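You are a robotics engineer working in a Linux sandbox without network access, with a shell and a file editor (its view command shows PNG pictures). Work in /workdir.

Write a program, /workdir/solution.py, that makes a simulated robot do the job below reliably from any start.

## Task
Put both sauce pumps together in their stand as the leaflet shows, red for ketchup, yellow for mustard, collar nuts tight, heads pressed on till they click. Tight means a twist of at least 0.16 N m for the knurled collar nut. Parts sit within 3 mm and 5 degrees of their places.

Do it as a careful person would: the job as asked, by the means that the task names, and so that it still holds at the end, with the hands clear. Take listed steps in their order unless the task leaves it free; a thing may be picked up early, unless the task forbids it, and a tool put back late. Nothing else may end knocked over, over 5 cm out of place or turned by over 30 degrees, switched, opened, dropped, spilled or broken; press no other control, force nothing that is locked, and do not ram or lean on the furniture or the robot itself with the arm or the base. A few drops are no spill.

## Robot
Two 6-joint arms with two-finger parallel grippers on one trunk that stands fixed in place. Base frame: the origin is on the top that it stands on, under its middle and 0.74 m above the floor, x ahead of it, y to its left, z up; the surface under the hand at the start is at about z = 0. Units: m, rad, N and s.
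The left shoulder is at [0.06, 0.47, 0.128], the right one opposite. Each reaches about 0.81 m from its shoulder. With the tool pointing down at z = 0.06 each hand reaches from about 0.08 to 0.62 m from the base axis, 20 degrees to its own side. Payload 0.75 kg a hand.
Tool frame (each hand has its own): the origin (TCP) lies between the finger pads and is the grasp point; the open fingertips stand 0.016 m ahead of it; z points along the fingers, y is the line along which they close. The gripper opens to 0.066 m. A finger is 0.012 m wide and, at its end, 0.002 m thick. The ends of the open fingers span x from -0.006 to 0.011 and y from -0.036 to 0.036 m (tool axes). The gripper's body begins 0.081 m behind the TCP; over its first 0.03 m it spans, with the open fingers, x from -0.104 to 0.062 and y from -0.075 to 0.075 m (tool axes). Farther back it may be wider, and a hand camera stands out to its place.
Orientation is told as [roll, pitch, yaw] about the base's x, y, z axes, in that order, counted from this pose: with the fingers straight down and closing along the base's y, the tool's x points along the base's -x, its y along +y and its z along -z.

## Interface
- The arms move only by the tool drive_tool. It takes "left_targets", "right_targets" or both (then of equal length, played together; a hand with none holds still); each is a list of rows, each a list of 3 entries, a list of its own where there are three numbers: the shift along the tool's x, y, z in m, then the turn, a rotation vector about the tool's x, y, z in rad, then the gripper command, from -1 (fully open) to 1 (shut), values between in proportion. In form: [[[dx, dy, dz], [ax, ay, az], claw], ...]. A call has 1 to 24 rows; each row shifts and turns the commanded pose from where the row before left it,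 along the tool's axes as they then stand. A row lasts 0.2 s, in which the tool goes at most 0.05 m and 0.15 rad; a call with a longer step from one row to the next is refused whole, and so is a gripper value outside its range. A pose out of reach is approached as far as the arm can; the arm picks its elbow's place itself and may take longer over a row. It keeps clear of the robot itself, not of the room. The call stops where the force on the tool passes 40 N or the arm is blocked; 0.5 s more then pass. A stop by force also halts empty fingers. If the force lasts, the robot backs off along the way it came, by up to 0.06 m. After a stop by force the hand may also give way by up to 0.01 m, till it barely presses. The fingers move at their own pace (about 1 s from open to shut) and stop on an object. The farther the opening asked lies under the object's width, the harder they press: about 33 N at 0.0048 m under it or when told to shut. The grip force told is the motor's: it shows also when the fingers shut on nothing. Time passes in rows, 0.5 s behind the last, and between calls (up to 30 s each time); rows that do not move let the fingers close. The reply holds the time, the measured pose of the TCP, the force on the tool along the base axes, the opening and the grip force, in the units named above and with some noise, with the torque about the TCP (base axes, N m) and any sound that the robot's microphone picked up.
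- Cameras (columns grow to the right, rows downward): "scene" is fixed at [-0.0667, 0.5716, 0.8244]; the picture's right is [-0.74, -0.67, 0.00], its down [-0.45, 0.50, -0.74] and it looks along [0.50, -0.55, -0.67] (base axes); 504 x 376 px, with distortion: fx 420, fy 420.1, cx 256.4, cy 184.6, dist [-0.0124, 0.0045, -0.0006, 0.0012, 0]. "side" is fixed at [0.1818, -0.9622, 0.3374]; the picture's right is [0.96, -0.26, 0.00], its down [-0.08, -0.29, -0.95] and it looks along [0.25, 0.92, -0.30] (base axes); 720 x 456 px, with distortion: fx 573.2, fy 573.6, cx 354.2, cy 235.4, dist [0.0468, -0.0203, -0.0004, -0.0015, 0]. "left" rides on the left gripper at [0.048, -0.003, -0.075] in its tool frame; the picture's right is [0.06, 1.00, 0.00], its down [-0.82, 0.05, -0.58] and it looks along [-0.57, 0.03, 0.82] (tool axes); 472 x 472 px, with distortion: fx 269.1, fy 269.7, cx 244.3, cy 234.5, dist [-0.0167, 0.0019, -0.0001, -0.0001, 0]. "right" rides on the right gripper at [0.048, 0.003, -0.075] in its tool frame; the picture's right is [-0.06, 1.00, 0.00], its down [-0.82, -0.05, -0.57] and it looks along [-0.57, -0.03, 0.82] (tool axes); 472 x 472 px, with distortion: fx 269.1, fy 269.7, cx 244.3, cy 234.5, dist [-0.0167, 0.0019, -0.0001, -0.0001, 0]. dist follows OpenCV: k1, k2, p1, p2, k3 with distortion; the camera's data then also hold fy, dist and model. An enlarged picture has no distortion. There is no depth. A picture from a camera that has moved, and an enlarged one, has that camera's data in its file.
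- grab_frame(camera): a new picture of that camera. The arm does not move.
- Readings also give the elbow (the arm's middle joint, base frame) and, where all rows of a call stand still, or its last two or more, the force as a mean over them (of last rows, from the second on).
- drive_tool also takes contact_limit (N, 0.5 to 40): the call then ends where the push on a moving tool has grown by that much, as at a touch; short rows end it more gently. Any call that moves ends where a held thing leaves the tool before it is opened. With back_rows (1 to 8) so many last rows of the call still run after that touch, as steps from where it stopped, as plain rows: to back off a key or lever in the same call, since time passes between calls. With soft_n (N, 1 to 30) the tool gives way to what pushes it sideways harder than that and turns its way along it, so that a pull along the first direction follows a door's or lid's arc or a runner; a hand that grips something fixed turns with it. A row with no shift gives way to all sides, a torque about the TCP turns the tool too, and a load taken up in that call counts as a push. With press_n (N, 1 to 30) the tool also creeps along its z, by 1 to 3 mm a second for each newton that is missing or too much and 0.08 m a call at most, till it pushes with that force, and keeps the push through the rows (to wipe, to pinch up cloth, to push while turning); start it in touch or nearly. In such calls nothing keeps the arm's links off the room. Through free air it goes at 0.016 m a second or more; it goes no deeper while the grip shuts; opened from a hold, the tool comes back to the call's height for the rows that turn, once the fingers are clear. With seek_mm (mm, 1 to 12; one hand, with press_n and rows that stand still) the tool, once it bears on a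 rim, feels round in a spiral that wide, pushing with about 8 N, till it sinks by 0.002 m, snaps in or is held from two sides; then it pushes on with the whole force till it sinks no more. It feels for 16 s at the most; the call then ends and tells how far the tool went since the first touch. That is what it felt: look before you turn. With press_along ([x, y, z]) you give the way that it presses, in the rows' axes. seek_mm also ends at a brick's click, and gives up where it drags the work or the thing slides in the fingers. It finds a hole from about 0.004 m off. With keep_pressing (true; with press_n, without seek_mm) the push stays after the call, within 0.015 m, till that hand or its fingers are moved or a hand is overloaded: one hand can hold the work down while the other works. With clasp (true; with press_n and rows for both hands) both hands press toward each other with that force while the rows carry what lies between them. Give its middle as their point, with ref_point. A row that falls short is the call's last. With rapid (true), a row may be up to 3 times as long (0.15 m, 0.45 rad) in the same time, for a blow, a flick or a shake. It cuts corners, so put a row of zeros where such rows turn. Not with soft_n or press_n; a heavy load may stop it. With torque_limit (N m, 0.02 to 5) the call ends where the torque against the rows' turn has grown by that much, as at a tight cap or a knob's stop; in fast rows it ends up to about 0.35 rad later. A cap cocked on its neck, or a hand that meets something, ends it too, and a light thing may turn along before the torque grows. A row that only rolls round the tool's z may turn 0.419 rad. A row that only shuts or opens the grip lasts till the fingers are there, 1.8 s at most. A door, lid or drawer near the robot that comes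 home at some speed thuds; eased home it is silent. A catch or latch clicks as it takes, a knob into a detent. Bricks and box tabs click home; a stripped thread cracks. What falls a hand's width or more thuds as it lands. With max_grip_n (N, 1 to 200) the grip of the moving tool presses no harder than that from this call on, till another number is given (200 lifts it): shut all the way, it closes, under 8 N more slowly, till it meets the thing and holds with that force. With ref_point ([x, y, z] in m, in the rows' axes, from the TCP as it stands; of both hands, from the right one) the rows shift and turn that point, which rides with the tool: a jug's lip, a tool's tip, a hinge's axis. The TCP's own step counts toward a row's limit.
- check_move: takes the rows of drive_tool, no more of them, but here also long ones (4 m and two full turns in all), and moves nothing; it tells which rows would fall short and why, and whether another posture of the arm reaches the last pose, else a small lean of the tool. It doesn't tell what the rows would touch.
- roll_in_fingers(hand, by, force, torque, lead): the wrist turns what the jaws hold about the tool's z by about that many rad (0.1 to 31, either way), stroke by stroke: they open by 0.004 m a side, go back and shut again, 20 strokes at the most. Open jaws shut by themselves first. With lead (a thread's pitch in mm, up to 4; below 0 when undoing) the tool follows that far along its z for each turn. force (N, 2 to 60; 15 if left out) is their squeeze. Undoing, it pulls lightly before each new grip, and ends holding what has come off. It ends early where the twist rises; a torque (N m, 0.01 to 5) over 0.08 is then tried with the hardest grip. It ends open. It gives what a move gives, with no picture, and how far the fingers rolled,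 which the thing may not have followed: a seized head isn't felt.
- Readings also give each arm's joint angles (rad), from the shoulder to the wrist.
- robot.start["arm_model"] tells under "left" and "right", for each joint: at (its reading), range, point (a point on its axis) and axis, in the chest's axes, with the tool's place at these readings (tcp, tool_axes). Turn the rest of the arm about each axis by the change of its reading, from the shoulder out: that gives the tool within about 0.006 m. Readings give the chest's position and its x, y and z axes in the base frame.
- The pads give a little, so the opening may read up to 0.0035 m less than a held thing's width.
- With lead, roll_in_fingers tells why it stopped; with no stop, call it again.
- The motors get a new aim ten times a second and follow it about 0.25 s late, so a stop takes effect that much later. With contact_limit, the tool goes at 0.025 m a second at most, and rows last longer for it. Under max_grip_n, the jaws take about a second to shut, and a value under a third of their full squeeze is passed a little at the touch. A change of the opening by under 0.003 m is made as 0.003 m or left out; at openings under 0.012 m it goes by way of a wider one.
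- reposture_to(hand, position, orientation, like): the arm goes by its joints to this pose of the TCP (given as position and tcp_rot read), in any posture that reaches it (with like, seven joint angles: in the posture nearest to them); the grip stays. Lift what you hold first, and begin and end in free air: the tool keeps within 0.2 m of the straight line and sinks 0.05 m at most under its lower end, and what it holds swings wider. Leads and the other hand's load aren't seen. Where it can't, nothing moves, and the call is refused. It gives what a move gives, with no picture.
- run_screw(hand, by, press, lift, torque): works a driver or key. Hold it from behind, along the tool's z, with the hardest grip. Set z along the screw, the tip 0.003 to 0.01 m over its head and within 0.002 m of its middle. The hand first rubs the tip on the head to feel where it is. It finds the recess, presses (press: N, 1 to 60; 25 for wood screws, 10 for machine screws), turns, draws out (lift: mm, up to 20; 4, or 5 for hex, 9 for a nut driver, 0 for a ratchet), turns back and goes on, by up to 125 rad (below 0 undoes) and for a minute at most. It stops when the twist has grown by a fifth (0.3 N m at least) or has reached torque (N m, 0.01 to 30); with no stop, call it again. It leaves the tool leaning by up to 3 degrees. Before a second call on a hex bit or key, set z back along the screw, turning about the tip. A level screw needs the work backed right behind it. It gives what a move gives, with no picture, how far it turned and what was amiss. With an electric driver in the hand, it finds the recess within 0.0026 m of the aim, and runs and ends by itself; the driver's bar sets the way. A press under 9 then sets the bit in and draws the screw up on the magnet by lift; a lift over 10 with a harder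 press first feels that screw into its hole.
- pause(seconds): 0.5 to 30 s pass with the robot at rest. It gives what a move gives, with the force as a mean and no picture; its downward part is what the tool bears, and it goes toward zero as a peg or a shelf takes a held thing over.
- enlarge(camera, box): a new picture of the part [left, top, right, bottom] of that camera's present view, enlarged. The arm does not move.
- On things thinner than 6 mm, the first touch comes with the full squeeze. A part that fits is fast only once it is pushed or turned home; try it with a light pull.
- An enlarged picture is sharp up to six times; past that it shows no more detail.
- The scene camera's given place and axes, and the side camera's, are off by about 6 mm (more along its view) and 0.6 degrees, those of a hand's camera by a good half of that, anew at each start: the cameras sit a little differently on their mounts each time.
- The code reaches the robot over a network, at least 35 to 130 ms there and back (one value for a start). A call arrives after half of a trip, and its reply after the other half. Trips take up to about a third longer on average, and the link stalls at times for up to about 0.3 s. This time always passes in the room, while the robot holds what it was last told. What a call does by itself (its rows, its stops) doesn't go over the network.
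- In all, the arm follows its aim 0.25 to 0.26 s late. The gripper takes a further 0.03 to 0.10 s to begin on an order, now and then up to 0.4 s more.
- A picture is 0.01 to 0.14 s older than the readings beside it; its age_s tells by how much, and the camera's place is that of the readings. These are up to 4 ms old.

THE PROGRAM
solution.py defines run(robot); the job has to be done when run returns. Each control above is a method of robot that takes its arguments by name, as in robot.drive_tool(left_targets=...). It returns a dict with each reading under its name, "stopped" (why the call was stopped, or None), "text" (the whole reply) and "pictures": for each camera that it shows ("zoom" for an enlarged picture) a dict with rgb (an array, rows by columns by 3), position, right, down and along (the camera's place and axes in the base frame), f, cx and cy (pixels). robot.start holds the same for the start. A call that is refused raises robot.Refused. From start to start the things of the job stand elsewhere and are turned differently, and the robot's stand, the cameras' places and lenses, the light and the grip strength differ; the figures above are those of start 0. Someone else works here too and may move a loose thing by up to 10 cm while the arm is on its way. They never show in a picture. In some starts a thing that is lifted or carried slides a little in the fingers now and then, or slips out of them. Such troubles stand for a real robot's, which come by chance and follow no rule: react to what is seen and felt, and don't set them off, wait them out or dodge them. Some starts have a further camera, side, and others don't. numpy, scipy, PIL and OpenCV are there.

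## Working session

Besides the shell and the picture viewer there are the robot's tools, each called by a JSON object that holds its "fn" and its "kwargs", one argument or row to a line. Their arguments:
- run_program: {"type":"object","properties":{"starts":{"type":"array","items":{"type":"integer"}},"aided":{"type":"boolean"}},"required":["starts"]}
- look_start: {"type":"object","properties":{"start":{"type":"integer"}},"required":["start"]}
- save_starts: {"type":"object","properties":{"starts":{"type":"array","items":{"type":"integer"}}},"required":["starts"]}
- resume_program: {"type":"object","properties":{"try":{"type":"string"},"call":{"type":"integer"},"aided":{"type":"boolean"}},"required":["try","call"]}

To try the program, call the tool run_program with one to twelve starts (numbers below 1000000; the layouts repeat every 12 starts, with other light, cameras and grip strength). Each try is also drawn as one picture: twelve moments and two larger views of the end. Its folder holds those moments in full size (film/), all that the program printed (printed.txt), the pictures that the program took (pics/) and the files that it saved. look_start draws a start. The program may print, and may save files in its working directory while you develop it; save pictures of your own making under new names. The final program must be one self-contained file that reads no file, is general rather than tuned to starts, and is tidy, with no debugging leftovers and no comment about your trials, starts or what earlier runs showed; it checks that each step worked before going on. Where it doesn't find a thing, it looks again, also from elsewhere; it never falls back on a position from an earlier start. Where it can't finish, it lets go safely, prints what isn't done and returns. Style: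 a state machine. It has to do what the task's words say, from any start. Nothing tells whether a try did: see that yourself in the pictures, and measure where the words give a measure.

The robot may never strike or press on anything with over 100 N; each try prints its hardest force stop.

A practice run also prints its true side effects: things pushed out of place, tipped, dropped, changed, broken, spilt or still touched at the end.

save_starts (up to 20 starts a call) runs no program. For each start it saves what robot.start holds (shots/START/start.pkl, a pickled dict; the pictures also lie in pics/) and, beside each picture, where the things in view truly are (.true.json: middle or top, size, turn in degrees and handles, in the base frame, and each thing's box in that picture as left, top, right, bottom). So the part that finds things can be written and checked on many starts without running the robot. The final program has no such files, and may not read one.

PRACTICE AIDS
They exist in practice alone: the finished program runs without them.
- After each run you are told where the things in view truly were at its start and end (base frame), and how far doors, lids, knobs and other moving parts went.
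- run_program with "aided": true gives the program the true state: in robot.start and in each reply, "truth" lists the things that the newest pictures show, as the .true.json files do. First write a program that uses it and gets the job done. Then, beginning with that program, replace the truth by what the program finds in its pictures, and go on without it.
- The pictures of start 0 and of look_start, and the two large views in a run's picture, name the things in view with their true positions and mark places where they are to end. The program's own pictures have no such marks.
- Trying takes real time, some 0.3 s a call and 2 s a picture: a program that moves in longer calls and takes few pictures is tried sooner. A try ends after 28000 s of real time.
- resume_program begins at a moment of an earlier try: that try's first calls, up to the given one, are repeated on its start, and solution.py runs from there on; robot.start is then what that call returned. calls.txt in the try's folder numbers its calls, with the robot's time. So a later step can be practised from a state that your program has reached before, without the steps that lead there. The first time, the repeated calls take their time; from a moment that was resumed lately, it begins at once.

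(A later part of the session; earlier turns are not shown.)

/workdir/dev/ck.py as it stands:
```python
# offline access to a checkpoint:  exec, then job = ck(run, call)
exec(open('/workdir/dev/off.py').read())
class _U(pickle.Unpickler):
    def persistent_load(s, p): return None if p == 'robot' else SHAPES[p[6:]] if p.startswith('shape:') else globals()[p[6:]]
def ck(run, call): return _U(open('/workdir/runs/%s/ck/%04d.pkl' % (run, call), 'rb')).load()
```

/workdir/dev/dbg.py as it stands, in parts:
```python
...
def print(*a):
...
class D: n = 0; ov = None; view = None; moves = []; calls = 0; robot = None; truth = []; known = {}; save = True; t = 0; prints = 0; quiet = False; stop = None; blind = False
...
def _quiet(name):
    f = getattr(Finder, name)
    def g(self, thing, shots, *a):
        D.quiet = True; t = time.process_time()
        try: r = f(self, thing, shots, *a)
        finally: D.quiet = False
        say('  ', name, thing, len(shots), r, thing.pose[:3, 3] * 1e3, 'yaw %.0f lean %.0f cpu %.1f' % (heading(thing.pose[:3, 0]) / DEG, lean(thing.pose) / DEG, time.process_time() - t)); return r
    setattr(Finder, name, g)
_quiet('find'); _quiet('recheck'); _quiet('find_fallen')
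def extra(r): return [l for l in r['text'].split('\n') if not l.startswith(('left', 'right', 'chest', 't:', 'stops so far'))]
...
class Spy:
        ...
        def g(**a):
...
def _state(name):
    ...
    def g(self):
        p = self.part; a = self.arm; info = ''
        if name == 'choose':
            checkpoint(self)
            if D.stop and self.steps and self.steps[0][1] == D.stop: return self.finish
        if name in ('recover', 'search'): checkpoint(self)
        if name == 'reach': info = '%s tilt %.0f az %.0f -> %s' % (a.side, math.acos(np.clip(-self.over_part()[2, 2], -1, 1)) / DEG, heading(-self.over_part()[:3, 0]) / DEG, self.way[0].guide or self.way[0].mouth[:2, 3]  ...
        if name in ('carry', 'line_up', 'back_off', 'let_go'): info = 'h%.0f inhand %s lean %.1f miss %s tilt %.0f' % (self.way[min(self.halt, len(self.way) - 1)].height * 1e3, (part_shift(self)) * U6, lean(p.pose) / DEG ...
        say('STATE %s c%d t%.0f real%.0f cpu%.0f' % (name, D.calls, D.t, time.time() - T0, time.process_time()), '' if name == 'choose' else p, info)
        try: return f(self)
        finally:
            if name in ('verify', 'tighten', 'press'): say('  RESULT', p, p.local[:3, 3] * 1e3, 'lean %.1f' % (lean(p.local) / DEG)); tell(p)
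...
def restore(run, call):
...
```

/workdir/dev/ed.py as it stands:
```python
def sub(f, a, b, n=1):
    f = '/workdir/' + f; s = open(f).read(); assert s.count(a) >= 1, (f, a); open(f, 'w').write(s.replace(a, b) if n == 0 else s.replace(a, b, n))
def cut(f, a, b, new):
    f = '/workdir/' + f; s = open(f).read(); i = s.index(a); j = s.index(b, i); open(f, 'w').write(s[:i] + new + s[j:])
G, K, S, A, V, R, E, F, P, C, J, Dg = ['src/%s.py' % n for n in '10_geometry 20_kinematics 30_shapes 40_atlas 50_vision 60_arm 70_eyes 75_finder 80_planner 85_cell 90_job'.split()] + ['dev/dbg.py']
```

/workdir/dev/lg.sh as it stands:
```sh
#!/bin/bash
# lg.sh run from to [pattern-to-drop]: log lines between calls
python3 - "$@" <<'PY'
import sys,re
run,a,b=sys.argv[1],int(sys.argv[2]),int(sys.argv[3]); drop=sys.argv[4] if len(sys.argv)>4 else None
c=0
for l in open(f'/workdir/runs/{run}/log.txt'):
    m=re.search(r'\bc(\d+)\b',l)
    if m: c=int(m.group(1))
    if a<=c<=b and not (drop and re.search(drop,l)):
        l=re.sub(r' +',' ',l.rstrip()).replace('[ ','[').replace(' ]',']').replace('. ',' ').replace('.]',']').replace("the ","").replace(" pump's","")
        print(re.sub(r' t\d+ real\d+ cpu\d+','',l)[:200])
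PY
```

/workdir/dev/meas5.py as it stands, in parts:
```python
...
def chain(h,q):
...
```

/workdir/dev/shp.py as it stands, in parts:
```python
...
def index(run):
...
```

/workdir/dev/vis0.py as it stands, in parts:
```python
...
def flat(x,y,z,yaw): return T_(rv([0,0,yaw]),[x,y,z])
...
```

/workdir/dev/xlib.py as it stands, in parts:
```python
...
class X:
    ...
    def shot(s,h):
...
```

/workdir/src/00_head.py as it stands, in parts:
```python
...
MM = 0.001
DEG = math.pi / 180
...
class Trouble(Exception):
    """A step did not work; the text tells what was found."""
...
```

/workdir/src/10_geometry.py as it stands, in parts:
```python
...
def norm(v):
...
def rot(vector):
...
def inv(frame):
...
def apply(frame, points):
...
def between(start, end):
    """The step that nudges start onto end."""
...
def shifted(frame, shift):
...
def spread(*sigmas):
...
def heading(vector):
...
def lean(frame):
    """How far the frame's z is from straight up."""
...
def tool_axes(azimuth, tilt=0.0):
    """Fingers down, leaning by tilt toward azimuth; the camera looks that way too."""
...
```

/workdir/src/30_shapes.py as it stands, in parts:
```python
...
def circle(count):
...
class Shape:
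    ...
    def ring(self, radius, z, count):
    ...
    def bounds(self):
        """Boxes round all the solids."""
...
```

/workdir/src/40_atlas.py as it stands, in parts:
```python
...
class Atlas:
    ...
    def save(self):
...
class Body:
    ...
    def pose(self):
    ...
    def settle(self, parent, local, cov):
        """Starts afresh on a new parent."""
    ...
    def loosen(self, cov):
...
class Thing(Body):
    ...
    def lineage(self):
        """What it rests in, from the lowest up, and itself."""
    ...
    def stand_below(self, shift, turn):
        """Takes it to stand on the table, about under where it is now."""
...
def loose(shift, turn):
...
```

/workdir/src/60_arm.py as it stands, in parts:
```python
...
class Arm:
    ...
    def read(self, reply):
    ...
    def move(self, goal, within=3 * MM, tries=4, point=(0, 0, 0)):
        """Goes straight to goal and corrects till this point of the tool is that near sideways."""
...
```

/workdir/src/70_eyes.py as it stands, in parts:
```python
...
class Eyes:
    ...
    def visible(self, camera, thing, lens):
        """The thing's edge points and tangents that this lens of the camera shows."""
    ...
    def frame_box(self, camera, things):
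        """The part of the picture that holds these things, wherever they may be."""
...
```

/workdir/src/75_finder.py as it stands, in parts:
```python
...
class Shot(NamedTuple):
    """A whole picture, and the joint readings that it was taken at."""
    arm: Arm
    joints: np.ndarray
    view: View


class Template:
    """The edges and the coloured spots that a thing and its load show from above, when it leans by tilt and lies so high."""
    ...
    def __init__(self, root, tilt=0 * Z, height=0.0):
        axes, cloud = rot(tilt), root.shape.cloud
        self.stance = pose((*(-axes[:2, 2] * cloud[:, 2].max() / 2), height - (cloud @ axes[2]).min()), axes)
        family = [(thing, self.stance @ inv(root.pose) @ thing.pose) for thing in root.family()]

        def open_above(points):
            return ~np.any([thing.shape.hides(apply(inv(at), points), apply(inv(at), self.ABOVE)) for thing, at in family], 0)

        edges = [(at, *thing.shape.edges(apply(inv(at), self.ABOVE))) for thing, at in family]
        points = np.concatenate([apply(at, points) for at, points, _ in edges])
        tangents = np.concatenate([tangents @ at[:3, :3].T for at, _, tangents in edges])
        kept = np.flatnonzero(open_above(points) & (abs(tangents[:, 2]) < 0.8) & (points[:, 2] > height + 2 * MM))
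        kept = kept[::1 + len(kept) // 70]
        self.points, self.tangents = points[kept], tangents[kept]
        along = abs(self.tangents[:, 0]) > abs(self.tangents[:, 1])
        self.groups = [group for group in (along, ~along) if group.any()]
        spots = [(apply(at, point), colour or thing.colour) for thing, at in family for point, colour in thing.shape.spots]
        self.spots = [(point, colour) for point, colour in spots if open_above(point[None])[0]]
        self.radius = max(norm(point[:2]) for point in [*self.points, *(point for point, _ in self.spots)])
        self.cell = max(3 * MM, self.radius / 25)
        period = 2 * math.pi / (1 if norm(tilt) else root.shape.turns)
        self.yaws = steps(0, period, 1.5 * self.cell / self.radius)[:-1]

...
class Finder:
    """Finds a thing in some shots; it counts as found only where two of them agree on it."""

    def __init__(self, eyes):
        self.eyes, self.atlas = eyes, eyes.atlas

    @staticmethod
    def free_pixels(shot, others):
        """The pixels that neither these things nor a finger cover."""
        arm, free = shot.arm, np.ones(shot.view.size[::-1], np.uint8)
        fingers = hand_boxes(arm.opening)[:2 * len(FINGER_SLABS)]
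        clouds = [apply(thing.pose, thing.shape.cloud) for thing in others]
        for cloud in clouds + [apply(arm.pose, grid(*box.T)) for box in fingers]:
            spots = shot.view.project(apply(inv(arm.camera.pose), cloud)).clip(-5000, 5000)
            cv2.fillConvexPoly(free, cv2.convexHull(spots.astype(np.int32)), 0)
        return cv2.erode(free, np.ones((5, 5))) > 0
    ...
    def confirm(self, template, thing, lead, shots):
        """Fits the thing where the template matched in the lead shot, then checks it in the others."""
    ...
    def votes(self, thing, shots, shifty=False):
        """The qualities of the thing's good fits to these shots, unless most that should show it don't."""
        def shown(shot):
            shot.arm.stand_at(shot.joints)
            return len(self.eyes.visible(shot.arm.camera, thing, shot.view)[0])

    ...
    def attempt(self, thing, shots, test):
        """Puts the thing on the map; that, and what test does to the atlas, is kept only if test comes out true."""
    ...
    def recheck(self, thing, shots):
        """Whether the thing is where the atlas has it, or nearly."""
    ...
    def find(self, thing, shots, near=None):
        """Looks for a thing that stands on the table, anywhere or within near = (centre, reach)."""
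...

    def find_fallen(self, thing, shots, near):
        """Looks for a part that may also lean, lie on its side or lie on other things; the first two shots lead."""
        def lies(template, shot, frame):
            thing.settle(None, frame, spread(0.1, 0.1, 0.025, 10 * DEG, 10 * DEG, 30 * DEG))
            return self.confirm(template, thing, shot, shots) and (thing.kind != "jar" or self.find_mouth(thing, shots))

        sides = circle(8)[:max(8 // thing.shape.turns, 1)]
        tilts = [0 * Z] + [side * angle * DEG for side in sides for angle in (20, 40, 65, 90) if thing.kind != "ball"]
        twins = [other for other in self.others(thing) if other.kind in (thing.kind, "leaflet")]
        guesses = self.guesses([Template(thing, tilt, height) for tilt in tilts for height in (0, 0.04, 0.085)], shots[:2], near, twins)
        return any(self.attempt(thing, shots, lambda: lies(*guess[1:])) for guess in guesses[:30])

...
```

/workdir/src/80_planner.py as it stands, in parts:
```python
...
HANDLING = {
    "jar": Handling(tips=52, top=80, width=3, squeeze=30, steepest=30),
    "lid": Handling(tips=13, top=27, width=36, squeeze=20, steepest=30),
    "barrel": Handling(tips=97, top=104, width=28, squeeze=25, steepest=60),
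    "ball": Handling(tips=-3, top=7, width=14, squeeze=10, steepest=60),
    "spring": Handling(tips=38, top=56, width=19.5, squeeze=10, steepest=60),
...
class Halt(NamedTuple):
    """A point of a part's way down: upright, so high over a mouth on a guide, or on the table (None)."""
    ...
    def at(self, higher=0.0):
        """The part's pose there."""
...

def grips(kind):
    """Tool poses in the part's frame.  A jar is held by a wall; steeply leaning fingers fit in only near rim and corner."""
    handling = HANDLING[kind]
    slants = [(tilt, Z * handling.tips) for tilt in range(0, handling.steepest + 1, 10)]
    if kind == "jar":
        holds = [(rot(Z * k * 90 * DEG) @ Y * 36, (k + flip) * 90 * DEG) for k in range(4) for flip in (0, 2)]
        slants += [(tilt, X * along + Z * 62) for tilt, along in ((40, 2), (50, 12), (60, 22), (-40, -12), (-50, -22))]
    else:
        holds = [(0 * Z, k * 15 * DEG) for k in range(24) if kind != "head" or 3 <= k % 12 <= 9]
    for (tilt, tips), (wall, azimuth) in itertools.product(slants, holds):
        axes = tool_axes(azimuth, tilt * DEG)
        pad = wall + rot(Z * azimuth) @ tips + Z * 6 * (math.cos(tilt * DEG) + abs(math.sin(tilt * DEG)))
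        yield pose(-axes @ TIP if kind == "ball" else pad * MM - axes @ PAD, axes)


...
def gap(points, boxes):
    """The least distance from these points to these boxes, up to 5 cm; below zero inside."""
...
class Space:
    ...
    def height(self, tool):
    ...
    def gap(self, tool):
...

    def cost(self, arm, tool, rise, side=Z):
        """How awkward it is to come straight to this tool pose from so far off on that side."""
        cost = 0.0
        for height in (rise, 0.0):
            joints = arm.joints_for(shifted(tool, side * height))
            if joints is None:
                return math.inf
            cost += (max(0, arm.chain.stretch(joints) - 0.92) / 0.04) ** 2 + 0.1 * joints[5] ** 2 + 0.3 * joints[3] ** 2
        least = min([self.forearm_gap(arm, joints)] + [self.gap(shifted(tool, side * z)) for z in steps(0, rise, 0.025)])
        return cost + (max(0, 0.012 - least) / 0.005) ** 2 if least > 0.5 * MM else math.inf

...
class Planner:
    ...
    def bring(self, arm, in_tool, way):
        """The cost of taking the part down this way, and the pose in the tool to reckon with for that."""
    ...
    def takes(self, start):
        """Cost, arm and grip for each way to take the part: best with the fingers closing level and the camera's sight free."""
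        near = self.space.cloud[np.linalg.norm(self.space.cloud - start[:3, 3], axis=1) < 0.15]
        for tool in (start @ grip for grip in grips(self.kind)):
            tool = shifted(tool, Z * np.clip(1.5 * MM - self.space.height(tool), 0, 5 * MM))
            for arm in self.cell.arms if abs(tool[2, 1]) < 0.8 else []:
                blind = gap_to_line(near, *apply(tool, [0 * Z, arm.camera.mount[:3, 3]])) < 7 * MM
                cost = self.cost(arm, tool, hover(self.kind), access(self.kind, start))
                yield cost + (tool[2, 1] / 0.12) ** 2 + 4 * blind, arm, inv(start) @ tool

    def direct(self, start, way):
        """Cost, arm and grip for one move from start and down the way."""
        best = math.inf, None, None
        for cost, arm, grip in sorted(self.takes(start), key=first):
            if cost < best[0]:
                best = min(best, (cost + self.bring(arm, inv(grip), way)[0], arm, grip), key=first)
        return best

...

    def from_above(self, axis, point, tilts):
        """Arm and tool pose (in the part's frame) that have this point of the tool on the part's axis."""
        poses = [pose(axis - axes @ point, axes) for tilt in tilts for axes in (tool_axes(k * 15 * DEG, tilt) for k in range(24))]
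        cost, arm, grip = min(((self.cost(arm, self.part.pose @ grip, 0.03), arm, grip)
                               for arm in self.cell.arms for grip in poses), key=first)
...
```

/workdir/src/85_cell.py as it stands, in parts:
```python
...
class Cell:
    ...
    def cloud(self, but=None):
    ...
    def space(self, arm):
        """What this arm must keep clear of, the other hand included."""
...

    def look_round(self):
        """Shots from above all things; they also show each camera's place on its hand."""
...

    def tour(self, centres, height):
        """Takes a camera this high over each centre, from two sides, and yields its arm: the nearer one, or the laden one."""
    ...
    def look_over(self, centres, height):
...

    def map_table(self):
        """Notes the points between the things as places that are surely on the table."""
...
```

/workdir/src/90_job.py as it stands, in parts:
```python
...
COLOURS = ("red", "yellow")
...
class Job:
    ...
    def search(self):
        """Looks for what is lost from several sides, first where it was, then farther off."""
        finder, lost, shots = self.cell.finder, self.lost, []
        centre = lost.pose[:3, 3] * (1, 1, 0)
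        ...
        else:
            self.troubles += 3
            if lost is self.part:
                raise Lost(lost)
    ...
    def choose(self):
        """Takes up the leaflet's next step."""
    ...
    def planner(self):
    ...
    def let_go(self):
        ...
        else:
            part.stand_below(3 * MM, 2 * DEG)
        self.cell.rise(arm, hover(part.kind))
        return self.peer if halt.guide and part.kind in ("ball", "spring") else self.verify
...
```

```bash
cd /workdir && dev/lg.sh 036_start35 821 830 | head -34; python3 mont.py /tmp/m.png 4 0.6 $(ls runs/036_start35/ov/082[2-9].jpg runs/036_start35/ov/0830.jpg | head -4); ls runs/036_start40/film; dev/lg.sh 036_start36 406 409 fit;  dev/lg.sh 036_start40 605 612 fit; dev/lg.sh 036_start35 791 798 fit
```

```text
STATE choose c821
STATE reach c821 red nut left tilt 30 az -57 -> red piston
 c824 r drive1 [-87.1 -449.7 58.5] miss [2.5 1.1 0.3] F [4.7 -2.1 1.7] w 22.8
 c826 l drive1 [95.3 -498.8 -170.7] miss [-1.9 -2.5 6.9] F [-5 5.6 -1] w 66.0
 fit c827 le x1.0 -stand n133 q0.87 b2 s0.8 [0.2 -0 0.7 0 0 -0.1]
 fit c827 le x1.0 rrack n47 q0.92 b1 s0.2 [0 -0 -0.1 0 -0 0]
 fit c827 le x1.0 rnut n66 q0.49 b1 s1.2 [0.3 -0.1 -0.9 0 0.1 -0.1]
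 fit c827 le x1.0 rnut n66 q0.55 b15 s1.2 [-1.8 -2.8 -8.7 0 0 0]
 LOOK c827 le stand:0.87 rack:0.92 nut:0.00
 fit c828 le x5.1 rnut n66 q0.46 b6 s3.9 [-1.3 -2.2 4.9 -0 -0.2 0.1]
 fit c829 si x6.0 rnut n114 q0.47 b1 s2.5 [0.2 1.2 12.1 -0.1 -2 -1]
 fit c830 sc x6.0 rnut n114 q0.53 b2 s2.2 [-0.4 1.1 9 -0.1 -1 -0.7]
 fit c828 le x5.1 rnut n66 q0.19 b77 s1.7 [-1.7 -3.2 -11.3 -0 -0 0]
 fit c829 si x6.0 rnut n114 q0.52 b21 s0.6 [0.5 -1.9 2.2 -0 -2.3 -1.1]
 fit c830 sc x6.0 rnut n114 q0.51 b23 s1.6 [-0.4 1.1 9.5 -0.1 2.6 1.8]
 fit c829 si x6.0 rnut n114 q0.52 b21 s0.6 [0.5 -1.9 2.2 -0 -2.3 -1.1]
 fit c830 sc x6.0 rnut n114 q0.51 b23 s1.6 [-0.4 1.1 9.5 -0.1 2.6 1.8]
 fit c828 le x5.1 rnut n66 q0.19 b77 s1.7 [-1.7 -3.2 -11.3 -0 -0 0]
 fit c830 sc x6.0 rnut n114 q0.51 b23 s1.6 [-0.4 1.1 9.5 -0.1 2.6 1.8]
 fit c828 le x5.1 rnut n66 q0.19 b77 s1.7 [-1.7 -3.2 -11.3 -0 -0 0]
 fit c829 si x6.0 rnut n114 q0.52 b21 s0.6 [0.5 -1.9 2.2 -0 -2.3 -1.1]
 LOOK c830 le+si+sc nut:0.00
PRINT trouble: red nut is not where it was
STATE recover c830 red nut
00_0s.png
01_26s.png
02_91s.png
03_119s.png
04_150s.png
05_211s.png
06_262s.png
07_359s.png
08_445s.png
09_549s.png
10_775s.png
11_832s.png
 LOOK c406 ri rack:- barrel:0.88
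STATE grasp c406 yellow barrel
 NOTE c408 ['stopped in row 7 (right hand): held thing left tool; commanded pose is now measured one']
PRINT trouble: right arm was stopped: stopped in row 7 (right hand): held thing left tool; commanded pose is now measured one
STATE recover c408 yellow barrel
 LOOK c605 ri rack:- barrel:0.89
STATE grasp c605 yellow barrel
 c607 r drive3 [-0.1 0.1 40.1] miss [1.2 0.4 -4.1] F [1.2 -0.1 -4.6] w 26.6
 LOOK c608 ri barrel:0.90
STATE carry c608 yellow barrel h-90 inhand [0.7 0.2 -1.8 -0.1 0 0] lean 0.4 miss [145.9 -294.3 22.4] tilt 0
 NOTE c609 ['stopped in row 5 (right hand): held thing left tool; commanded pose is now measured one']
PRINT trouble: right arm was stopped: stopped in row 5 (right hand): held thing left tool; commanded pose is now measured one
STATE recover c609 yellow barrel
 c612 r drive2 [0 0.1 30.1] miss [-0.3 0.9 1.5] F [-4.9 0.6 -4] w 48.3
 LOOK c791 le nut:0.89
STATE grasp c791 red nut
 c793 l drive3 [0 -0.1 40.1] miss [-1.9 1 -3] F [0.1 -1.6 -5.7] w 45.4
 LOOK c794 le nut:0.83
STATE carry c794 red nut h4 inhand [-1.3 0 -1.2 0.1 0 -0.1] lean 0.3 miss [38.5 208.8 -78.4] tilt 30
 NOTE c795 ['stopped in row 7 (left hand): held thing left tool; commanded pose is now measured one']
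PRINT trouble: left arm was stopped: stopped in row 7 (left hand): held thing left tool; commanded pose is now measured one
STATE recover c795 red nut
 c798 l drive2 [-0 -0 30] miss [-0.4 1.5 8.4] F [1.3 0.7 -4.3] w 66.0
```

View /tmp/m.png

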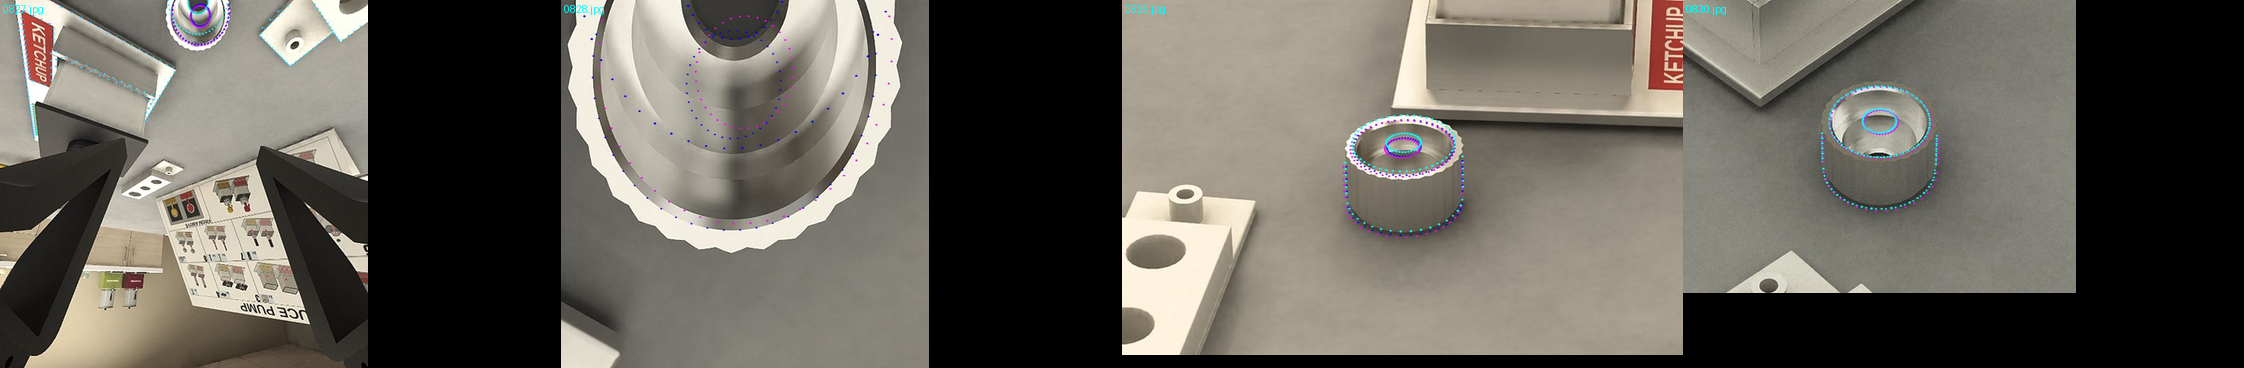

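View /workdir/runs/036_start40/film.png

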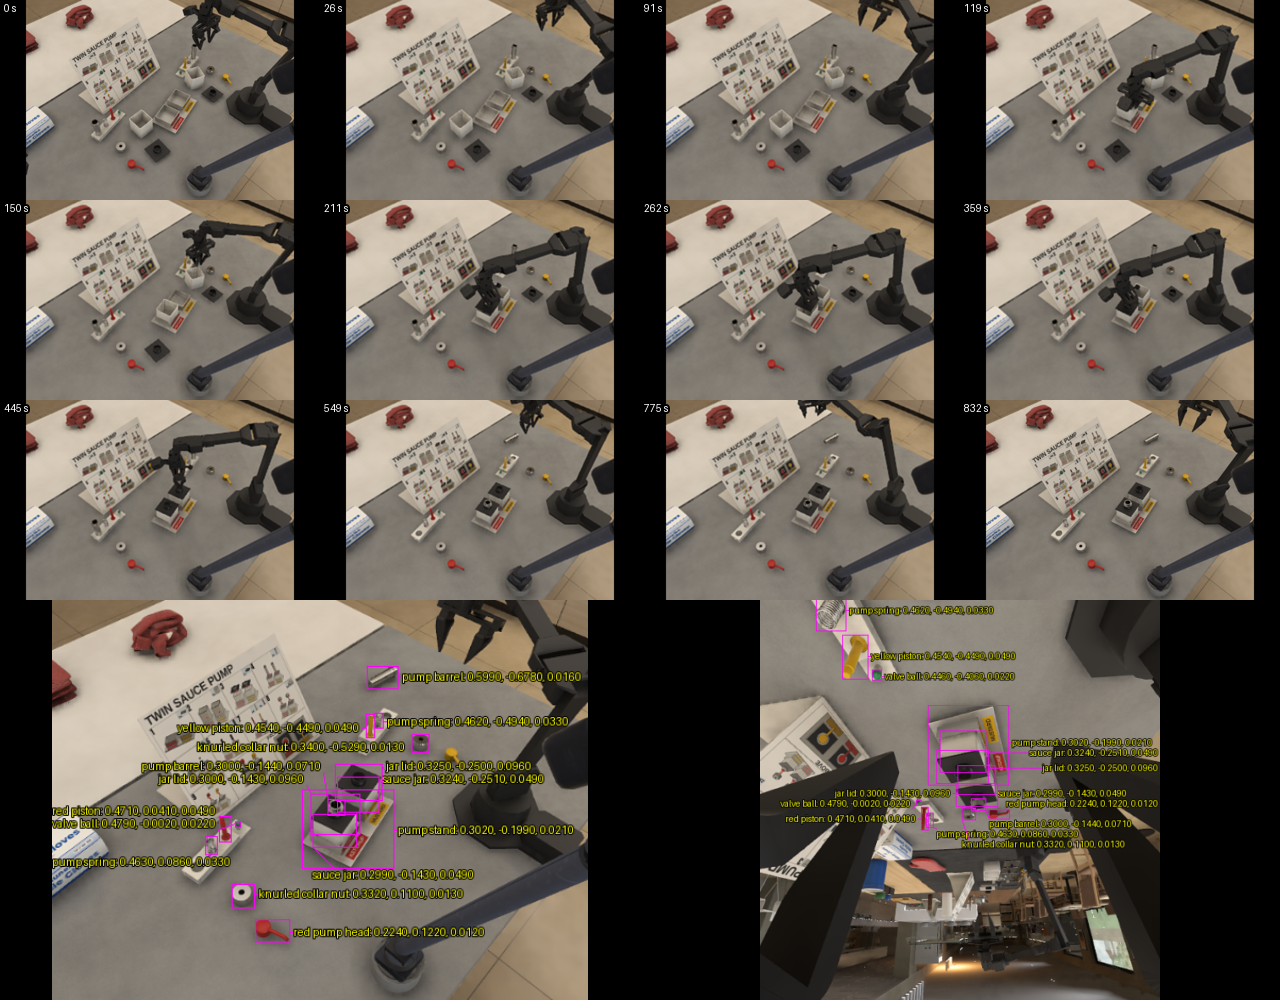

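```bash
cd /workdir
sed -n 1,100p src/30_shapes.py; sed -n 162,240p src/30_shapes.py; cat dev/x4.py
```

```text
# ---------------------------------------------------------------- the parts' shapes (given in mm)

def steps(low, high, pitch):
    return np.linspace(low, high, max(2, int(math.ceil((high - low) / pitch)) + 1))


def grid(*ranges):
    return np.array(list(itertools.product(*ranges)), float)


def circle(count):
    angles = np.linspace(0, 2 * math.pi, count, endpoint=False)
    return np.c_[np.cos(angles), np.sin(angles), np.zeros(count)]


class Shape:
    """Edges and coloured spots to match in pictures, and solids that hide things and must not be touched."""

    def __init__(self, turns=1):
        """turns: in how many ways round its axis it is the same."""
        self.turns = turns
        self.points, self.tangents, self.cloud = np.zeros((3, 0, 3))
        self.tubes, self.balls, self.boxes, self.drums, self.spots = [], [], [], [], []

    def paint(self, colour, points):
        """Marks points of this colour; None stands for the pump's own."""
        self.spots += [(np.multiply(point, MM), colour) for point in points]

    def curve(self, points, tangents):
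        self.points = np.r_[self.points, np.asarray(points) * MM]
        self.tangents = np.r_[self.tangents, np.broadcast_to(tangents, np.shape(points))]

    def line(self, start, end, count):
        way = np.subtract(end, start)
        self.curve(start + (np.arange(count)[:, None] + 0.5) / count * way, unit(way))

    def rectangle(self, xs, ys, z, pitch, corner=0.0):
        for y in ys:
            self.line((xs[0] + corner, y, z), (xs[1] - corner, y, z), round((xs[1] - xs[0]) / pitch))
        for x in xs:
            self.line((x, ys[0] + corner, z), (x, ys[1] - corner, z), round((ys[1] - ys[0]) / pitch))

    def square(self, half, z, pitch, corner=0.0):
        self.rectangle((-half, half), (-half, half), z, pitch, corner)

    def ring(self, radius, z, count):
        self.curve(circle(count) * radius + Z * z, np.cross(Z, circle(count)))

    def tube(self, start, end, radius, count):
        self.tubes.append((np.multiply(start, MM), np.multiply(end, MM), radius * MM, count))

    def box(self, xs, ys, zs):
        self.boxes.append(np.sort([xs, ys, zs]).T * MM)
        xs, ys, zs = (steps(low, high, 8 * MM) for low, high in self.boxes[-1].T)
        self.cloud = np.r_[self.cloud, grid(xs, ys, zs[-1:]), grid(xs[[0, -1]], ys[[0, -1]], zs[:-1])]

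    def drum(self, radius, low, high):
        self.drums.append(np.multiply((radius, low, high), MM))
        rings = [circle(8 + int(radius / 1.5)) * radius + Z * z for z in steps(low, high, 10)]
        self.cloud = np.r_[self.cloud, np.concatenate(rings + [[Z * high]]) * MM]

    def bounds(self):
        """Boxes round all the solids."""
        return np.array(self.boxes + [[(-r, -r, low), (r, r, high)] for r, low, high in self.drums])

    def edges(self, eye):
        """Points and tangents of all edges, with the outlines of round parts as seen from eye."""
        points, tangents = [self.points], [self.tangents]
        for start, end, radius, count in self.tubes:
            axis = unit(end - start)
            sight = eye - start - axis * ((eye - start) @ axis)
            near = min(radius / norm(sight), 0.999)
            side = np.cross(axis, unit(sight)) * math.sqrt(1 - near * near)
            middle = start + (np.arange(count)[:, None] + 0.5) / count * (end - start) + radius * near * unit(sight)
            points += [middle + radius * side, middle - radius * side]
            tangents.append(np.tile(axis, (2 * count, 1)))
        for centre, radius, count in self.balls:
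            sight, near = unit(eye - centre), radius / norm(eye - centre)
            across = unit(np.cross(sight, (0.6, 0.8, 0)))
            spokes = circle(count)[:, :2] @ [across, np.cross(sight, across)]
            points.append(centre + radius * (near * sight + math.sqrt(1 - near * near) * spokes))
            tangents.append(np.cross(sight, spokes))
        return np.concatenate(points), np.concatenate(tangents)

    def hides(self, points, eye, skin=0.4 * MM):
        """Which of the points lie behind a solid, seen from eye."""
        ray = eye - points
        ray = np.where(abs(ray) < 1e-9, 1e-9, ray)
        hidden = np.zeros(len(points), bool)
        for low, high in self.boxes:
            a, b = (low + skin - points) / ray, (high - skin - points) / ray
            hidden |= np.maximum(np.minimum(a, b).max(1), 0) < np.minimum(np.maximum(a, b).min(1), 1)
        for radius, low, high in self.drums:
            square, mixed = (ray[:, :2] ** 2).sum(1), (ray[:, :2] * points[:, :2]).sum(1)
            root = np.sqrt(np.maximum(mixed ** 2 - square * ((points[:, :2] ** 2).sum(1) - (radius - skin) ** 2), 0))
            a, b = (low + skin - points[:, 2]) / ray[:, 2], (high - skin - points[:, 2]) / ray[:, 2]
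            enter = np.maximum.reduce([(-mixed - root) / square, np.minimum(a, b), 0 * a])
            leave = np.minimum.reduce([(-mixed + root) / square, np.maximum(a, b), 1 + 0 * a])
            hidden |= enter < leave
        return hidden
    return shape


def barrel_shape():
    shape = Shape(turns=12)
    shape.tube((0, 0, 3), (0, 0, 88), 14, 24)
    shape.ring(14, 0.5, 24)
    shape.ring(17.5, 90, 16)
    shape.ring(17.5, 93, 30)
    shape.tube((0, 0, 95), (0, 0, 103), 14, 3)
    shape.ring(14, 104, 30)
    shape.ring(11.9, 104, 30)
    shape.ring(10.9, 102.7, 30)
    shape.drum(14, 0, 103)
    shape.drum(17.5, 90, 93)
    return shape


def ball_shape():
    shape = Shape(turns=24)
    shape.balls.append((np.zeros(3), 7 * MM, 36))
    shape.paint("green", [(0, 0, 6)])
    shape.drum(6, -7, 6)
    return shape


def spring_shape():
    shape = Shape(turns=24)
    shape.tube((0, 0, 2), (0, 0, 54), 9.75, 20)
    shape.ring(9.75, 55, 30)
    shape.drum(9.75, 0, 56)
    return shape


def piston_shape():
    shape = Shape(turns=12)
    shape.tube((0, 0, 20), (0, 0, 73), 5.85, 24)
    shape.tube((0, 0, 77), (0, 0, 86), 4.7, 5)
    shape.ring(3.7, 88, 16)
    shape.ring(5.85, 75, 16)
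    shape.ring(10.3, 14.3, 32)
    shape.ring(10.1, 0.7, 32)
    shape.tube((0, 0, 2), (0, 0, 13), 10.3, 6)
    shape.paint(None, [(0, 0, 87)])
    shape.drum(10.3, 0.5, 14.3)
    shape.drum(5.85, 14.3, 75)
    shape.drum(4.7, 75, 87)
    return shape


def nut_shape():
    shape = Shape(turns=24)
    shape.ring(20, 26, 48)
    shape.ring(6.7, 26, 36)
    shape.ring(22.6, 0, 36)
    shape.tube((0, 0, 3), (0, 0, 20), 22.9, 6)
    shape.drum(23, 0, 22)
    shape.drum(20, 22, 26)
    return shape


def head_shape():
    shape = Shape()
    shape.ring(15.6, 21.2, 36)
    shape.ring(16, 0, 36)
    shape.tube((0, 0, 2), (0, 0, 19), 16, 6)
    shape.tube((0, -19, 16.2), (0, -48, 14.7), 3.9, 18)
    shape.paint(None, [*(circle(4) * 9 + Z * 23), *grid([0], (-24, -33, -42, -50), [19])])
    shape.drum(15.8, 0, 21)
    shape.drum(11.5, 21, 23.6)
    shape.box((-3, 3), (-49, -16), (12.6, 18.4))
    shape.box((-3, 3), (-59, -49), (5, 17))
    return shape


def leaflet_shape():
    shape, board = Shape(), pose(axes=rot(X * 60 * DEG))
    shape.rectangle((-212, 212), (7.6, 308), 0, 9)
    for up in (103.5, 190.6, 278):
D.stop = 'barrel'; D.blind = START in (21, 25, 27); D.dropped = set(); D.rng = np.random.default_rng(START + 1)
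D.drop = () if START == 21 else ('jar', 'lid') if START < 27 else ('lid',)
_travel = Cell.travel
def _travel2(self, arm, goal):
    if arm.held and arm.held.kind in D.drop and arm.held not in D.dropped:
        D.dropped.add(arm.held); way = [arm.joints] + self.space(arm).route(arm, goal)
        f = D.rng.uniform(.25, .9) * (len(way) - 1); k = int(f)
        arm.drive(way[1:k + 1] + [way[k] + (way[k + 1] - way[k]) * (f - k)], pace=.04)
        say('DROP', arm.held, arm.held.pose[:3, 3] * 1e3)
        arm.open_to(arm.opening + .016); arm.shut(20); arm.camera.view()
        for t in D.truth:
            if t['name'].split()[-1] == arm.held.kind: say('  LANDED', t)
        raise Trouble('dropped on purpose')
    _travel(self, arm, goal)
Cell.travel = _travel2
```

```bash
cd /workdir && python3 - <<'E'
exec(open('dev/ed.py').read())
# shapes
sub(S,'''    def edges(self, eye):''','''    def middle(self):
        return Z * (self.cloud[:, 2].min() + self.cloud[:, 2].max()) / 2

    def stance(self, tilt):
        """Its pose on the table when it is tipped by this rotation vector."""
        axes = rot(tilt)
        return pose((*(-axes @ self.middle())[:2], -(self.cloud @ axes[2]).min()), axes)

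    def edges(self, eye):''')
sub(S,'''    shape.ring(22.6, 0, 36)
''','''    shape.ring(22.6, 0, 36)
    shape.ring(20, 0, 36)
''')
# finder
sub(F,'''        axes, cloud = rot(tilt), root.shape.cloud
        self.stance = pose((*(-axes[:2, 2] * cloud[:, 2].max() / 2), height - (cloud @ axes[2]).min()), axes)
''','''        self.stance = shifted(root.shape.stance(tilt), Z * height)
''')
sub(F,'self.eyes.visible(shot.arm.camera, thing, shot.view)','self.eyes.visible(shot.view.camera, thing, shot.view)')
sub(F,'"""A whole picture, and the joint readings that it was taken at."""','"""A picture, and an arm\'s joint readings when it was taken."""')
s=open(F).read(); s=s[:s.index('    def find_fallen(')]+'''    def find_fallen(self, thing, shots, near, leads, askew=False):
        """Looks for a part on its side or upside down; askew, for one that leans or lies on other things."""
        def lies(template, shot, frame):
            thing.settle(None, frame, spread(0.1, 0.1, (15 if askew else 2) * MM, 8 * DEG, 8 * DEG, 30 * DEG))
            return self.confirm(template, thing, shot, shots)

        angles, heights = ([20, 45, 70, 90, 110], (0, 0.02, 0.085)) if askew else ([90], [0])
        angles = [0] if thing.kind == "ball" else [0, 180] + angles + [-angle for angle in angles if thing.kind == "head"]
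        others = [other for other in self.others(thing) if not askew or other.kind in (thing.kind, "leaflet")]
        guesses = self.guesses([Template(thing, Y * angle * DEG, height) for angle in angles for height in heights], leads, near, others)
        return any(self.attempt(thing, shots, lambda: lies(*guess[1:])) for guess in guesses[:30])

    def turn_right(self, thing, shots):
        """A fallen part may look much the same from several sides: takes the way round that fits best, if any does."""
        def turned(tilt):
            self.atlas.restore(found)
            thing.settle(None, thing.pose @ pose(middle, rot(tilt * DEG)) @ pose(-middle), loose(3 * MM, 4 * DEG))
            return sum(self.votes(thing, shots)) * (1 + 0.04 * thing.pose[2, 2]), self.atlas.save()

        def fits():
            merit, best = max(map(turned, tilts), key=first)
            self.atlas.restore(best)
            return merit > 1.3

        found, middle = self.atlas.save(), thing.shape.middle()
        tilts = [0 * Y, 180 * Y] + ([90 * X, -90 * X, 90 * Y, -90 * Y] if thing.kind == "jar" else [])
        return self.attempt(thing, shots, fits)
'''; open(F,'w').write(s)
# cell
cut(C,'''    @staticmethod
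    def shoot(arm):''','''    def look_round''','''    def shoot(self, arm, things=()):
        view = arm.camera.view(self.eyes.frame_box(arm.camera, things))
        return Shot(arm, arm.joints, view)

''')
sub(C,'''    def map_table(self):''','''    def examine(self, part):
        """Whether close pictures bear out that the part lies here; they also show which way round."""
        part.loosen(loose(4 * MM, 4 * DEG))
        shots = [self.shoot(arm, [part]) for arm in self.tour([apply(part.pose, part.shape.middle())], 0.23)]
        shots += [shot._replace(view=camera.view(self.eyes.frame_box(camera, [part]))) for shot in shots[-1:] for camera in self.eyes.fixed]
        return self.finder.turn_right(part, shots)

    def map_table(self):''')
# job
cut(J,'''        finder, lost, shots = self.cell.finder''','''        else:
            self.troubles += 3''','''        cell, finder, lost, shots = self.cell, self.cell.finder, self.lost, []
        centre, doubtful = lost.pose[:3, 3] * (1, 1, 0), lost not in cell.things or self.troubles > 1

        def borne_out():
            return self.part.parent is not None or cell.examine(self.part)

        def shows(thing, near):
            if thing is not self.part or thing.firm:
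                return finder.recheck(thing, shots) or thing.firm or finder.find(thing, shots, near)
            return (finder.recheck(thing, shots) and (not doubtful or borne_out()) or
                    finder.find(thing, shots, near) and (not doubtful or borne_out()) or
                    finder.find_fallen(thing, shots, near, latest) and borne_out() or
                    radius and finder.find_fallen(thing, shots, (centre, 0.14), shots[:2], askew=True) and borne_out())

        for radius, count in ((0, 1), (0.12, 4), (0.28, 6)):
            latest = cell.look_over(centre + circle(count) * radius, 0.33)
            shots += latest
            if all(shows(thing, (centre, 0.16 + radius)) for thing in dict.fromkeys([lost.lineage()[0], lost])):
                break
''')
sub(J,'''            part.stand_below(3 * MM, 2 * DEG)
''','''            part.settle(None, halt.at(), (loose if toppled(part.kind, halt.at()) else on_table)(3 * MM, 2 * DEG))
''')
# planner
cut(P,'def grips(kind):','''    if kind == "jar":
        holds''','''def toppled(kind, frame):
    """Whether a part at frame has to be stood up before it can be set in."""
    return kind not in ("jar", "lid", "ball") and lean(frame) > 30 * DEG


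def grips(kind, any_side=False):
    """Tool poses in the part's frame: those for setting it in, or those that hold its middle from any side.

    A jar is held by a wall; steeply leaning fingers fit in only near rim and corner."""
    handling = HANDLING[kind]
    slants = [(tilt, Z * handling.tips) for tilt in range(0, handling.steepest + 1, 10)]
    if any_side:
        slants = [(tilt, Z * (handling.top / 2 - 8)) for tilt in range(-180, 180, 5)]
''')
sub(P,'Z * 6 * (math.cos(tilt * DEG) + abs(math.sin(tilt * DEG)))','Z * 6 * abs(axes[2]).sum()')
sub(P,'''    def cost(self, arm, tool, rise, side=Z):
        key =''','''    def cost(self, arm, tool, rise, side=Z):
        if tool[2, 2] > -0.45:
            return math.inf
        key =''')
sub(P,'''        for tool in (start @ grip for grip in grips(self.kind)):
            tool = shifted(tool, Z * np.clip(1.5 * MM - self.space.height(tool), 0, 5 * MM))
            for arm in self.cell.arms if abs(tool[2, 1]) < 0.8 else []:''','''        tools = (start @ grip for grip in grips(self.kind, toppled(self.kind, start)))
        for tool in (tool for tool in tools if abs(tool[2, 1]) < 0.6 and tool[2, 2] < -0.45):
            tool = shifted(tool, Z * np.clip(1 * MM - self.space.height(tool), 0, 4 * MM))
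            for arm in self.cell.arms:''')
cut(P,'    def direct(self, start, way):','''    def from_above''','''    def direct(self, takes, way):
        """Cost, arm, grip and way for the best move with one of these takes."""
        best = math.inf, None, None, way
        for cost, arm, grip in sorted(takes, key=first):
            if cost < best[0]:
                best = min(best, (cost + self.bring(arm, inv(grip), way)[0], arm, grip, way), key=first)
        return best

    def spots(self, count, lying=False):
        """Ways down to so many free places on the table that the arms reach well, for the part upright or lying."""
        def ease(spot):
            tools = [(arm, pose(spot + Z * 0.08, tool_axes(heading(spot - arm.chain.shoulder)))) for arm in self.cell.arms]
            return sum(min(self.cost(arm, tool, 0.05), 10) for arm, tool in tools) - 20 * room(spot)

        def room(spot):
            return min(np.linalg.norm((self.space.cloud - spot)[:, :2], axis=1).min() - radius, 0.07)

        stance, chosen = self.part.shape.stance(Y * 90 * DEG * lying), []
        radius = np.linalg.norm(apply(stance, self.part.shape.cloud)[:, :2], axis=1).max()
        for spot in sorted((spot for spot in self.cell.table if room(spot) > 0.025), key=ease):
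            if len(chosen) < count and all(norm(spot - other) > 0.045 for other in chosen):
                chosen.append(spot)
        yaws = heading(self.cell.stand.pose[:3, 0]) + np.arange(6 if lying else 1) * 60 * DEG
        return [[Halt(None, flat(*spot, yaw) @ stance, height) for height in (0.01, 0.0)] for spot in chosen for yaw in yaws]

    def plan(self, way, relay):
        """Arm, grip and way down for the part's next move; with relay, it may be set down in between.

        A toppled part is first stood on the table, if need be after it has been laid down another way."""
        fallen, takes = toppled(self.kind, self.part.pose), list(self.takes(self.part.pose))
        goals = self.spots(6) if fallen else [way]
        options = [self.direct(takes, goal) for goal in goals]
        if relay and min(options, key=first)[0] > self.DETOUR * (4 if fallen else 1):
            for cost, *move in (self.direct(takes, spot) for spot in self.spots(4, fallen)):
                onward = list(self.takes(move[2][-1].at())) if cost < math.inf else []
                options.append((self.DETOUR + cost + min(self.direct(onward, goal)[0] for goal in goals), *move))
        cost, *move = min(options, key=first)
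        if cost == math.inf:
            raise Trouble(f"no arm can move {self.part}")
        return move

    def put_down(self, arm):
        """A way down to the table for the part as this arm holds it, upright if it can."""
        for lying in (False, True):
            for spot in self.spots(30, lying):
                if self.bring(arm, self.part.local, spot)[0] < 3 * self.DETOUR:
                    return spot
        raise Trouble(f"no place to put {self.part} down")

''')
sub(Dg,"def g(self, thing, shots, *a):","def g(self, thing, shots, *a, **k):")
sub(Dg,"r = f(self, thing, shots, *a)","r = f(self, thing, shots, *a, **k)")
sub(Dg,"_quiet('find_fallen')","_quiet('find_fallen'); _quiet('turn_right')")
sub(Dg,"self.way[0].guide or self.way[0].mouth[:2, 3] * 1e3)","self.way[0].guide or (self.way[0].mouth[:2, 3] * 1e3, round(lean(self.way[0].mouth) / DEG)))")
E
grep -n "stand_below\|\.shoot(" src/*.py; cat > dev/m2.py <<'E'
exec(open('/workdir/dev/ck.py').read())
rng=np.random.default_rng(int(sys.argv[3]))
job=ck(sys.argv[1],int(sys.argv[2])); cell=job.cell
def tl(t): return math.copysign(math.acos(np.clip(-t[2,2],-1,1))/DEG,-t[2,0])
for spec in sys.argv[4:]:
  kind,ang=spec.split(':')
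  for colour in COLOURS:
    part=job.parts[kind,colour]; saved=cell.atlas.save(); job.steps=[('set in',kind,colour)]
    st=part.shape.stance(Y*float(ang)*DEG)
    while True:
        f=flat(*(part.pose[:2,3]+rng.normal(0,.07,2)),0,rng.uniform(0,7))@st
        if gap(apply(inv(f),cell.cloud(part)),part.shape.bounds())>.004: break
    part.settle(None,f,loose(.001,.01)); out=[]; t0=time.process_time()
    try:
        for _ in range(5):
            job.choose(); w=job.way; held=job.planner().bring(job.arm,inv(job.grip),w)[1]
            out.append('%s%.0f>%.0f %s'%(job.arm.side[0],tl(part.pose@job.grip),tl(w[-1].at()@inv(held)),'IN' if w[0].guide else 'lie' if lean(w[0].mouth)>1 else 'up'))
            if w[0].guide: break
            part.settle(None,w[-1].at(),loose(.001,.01))
    except Trouble as e: out.append('FAIL')
    print(colour,spec,f[:2,3]*1e3,'top to %.0f'%(heading(f[:3,2])/DEG),out,'cpu %.0f'%(time.process_time()-t0),flush=True); cell.atlas.restore(saved)
E
grep "STATE choose" runs/036_start40/log.txt | sed -n 5p; (timeout 550 python3 dev/m2.py 036_start35 780 1 nut:90 nut:180 nut:180 head:90 head:180 > /tmp/a.txt 2>&1 &); timeout 500 python3 dev/m2.py 036_start40 $(grep "STATE choose" runs/036_start40/log.txt | sed -n '5s/.* c\([0-9]*\) .*/\1/p') 1 barrel:90 spring:90 piston:90 barrel:90 spring:90 piston:90; cat /tmp/a.txt
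```

```text
src/40_atlas.py:112:    def stand_below(self, shift, turn):
src/85_cell.py:79:                shots.append(self.shoot(arm))
src/85_cell.py:103:        return [self.shoot(arm) for arm in self.tour(centres, height)]
src/85_cell.py:108:        shots = [self.shoot(arm, [part]) for arm in self.tour([apply(part.pose, part.shape.middle())], 0.23)]
src/90_job.py:482:                part.stand_below(5 * MM, 10 * DEG)
STATE choose c527 t443 real862 cpu130  
red barrel:90 [417.8 186. ] top to 170 ['l40>-50 up', 'r10>10 IN'] cpu 3
yellow barrel:90 [ 445.9 -603.5] top to 122 ['r-25>-25 lie', 'l40>-50 up', 'r10>10 IN'] cpu 46
red spring:90 [397.8  88.6] top to -59 ['l15>0 lie', 'l50>-40 up', 'l10>10 IN'] cpu 52
yellow spring:90 [ 294.1 -614.4] top to -143 ['r50>-40 up', 'r-0>0 IN'] cpu 6
red piston:90 [405.1 174.2] top to 8 ['FAIL'] cpu 1
yellow piston:90 [ 560.6 -448.1] top to -171 ['r-0>-0 lie', 'r45>-45 up', 'r-0>0 IN'] cpu 45
red barrel:90 [425.2 186.8] top to 9 ['l-30>60 up', 'r-0>-0 IN'] cpu 3
yellow barrel:90 [ 520.1 -586. ] top to 85 ['r47>-45 up', 'r-0>-0 IN'] cpu 3
red spring:90 [358.8 158. ] top to -29 ['FAIL'] cpu 1
yellow spring:90 [ 389.6 -479.2] top to 173 ['r-0>-0 lie', 'r50>-40 up', 'r-0>0 IN'] cpu 55
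red piston:90 [378.8 117.3] top to 103 ['l45>-45 up', 'l10>10 IN'] cpu 3
yellow piston:90 [ 379.4 -408.3] top to -54 ['r25>25 lie', 'l45>-45 up', 'r10>10 IN'] cpu 43
red nut:90 [419.5 173.3] top to 58 ['l-42>50 up', 'r-0>-0 IN'] cpu 4
yellow nut:90 [ 349.5 -415.8] top to -140 ['r-40>50 up', 'r-0>-0 IN'] cpu 6
red nut:180 [350.7 115.4] top to 122 ['l-35>55 lie', 'l-40>50 up', 'r-0>-0 IN'] cpu 67
yellow nut:180 [ 419.1 -462.1] top to 162 ['r-35>55 lie', 'l55>-35 up', 'r-0>-0 IN'] cpu 53
red nut:180 [347.5 108.8] top to -59 ['l-35>55 lie', 'l-40>50 up', 'r-0>-0 IN'] cpu 69
yellow nut:180 [ 357.9 -374.3] top to 33 ['r-35>55 lie', 'l55>-35 up', 'r-0>-0 IN'] cpu 51
red head:90 [158.2 142.2] top to 29 ['FAIL'] cpu 0
yellow head:90 [ 252.  -231.7] top to 8 ['FAIL'] cpu 0
red head:180 [244.5  96.9] top to -176 ['FAIL'] cpu 3
yellow head:180 [ 301.9 -365.4] top to -18 ['FAIL'] cpu 2
```

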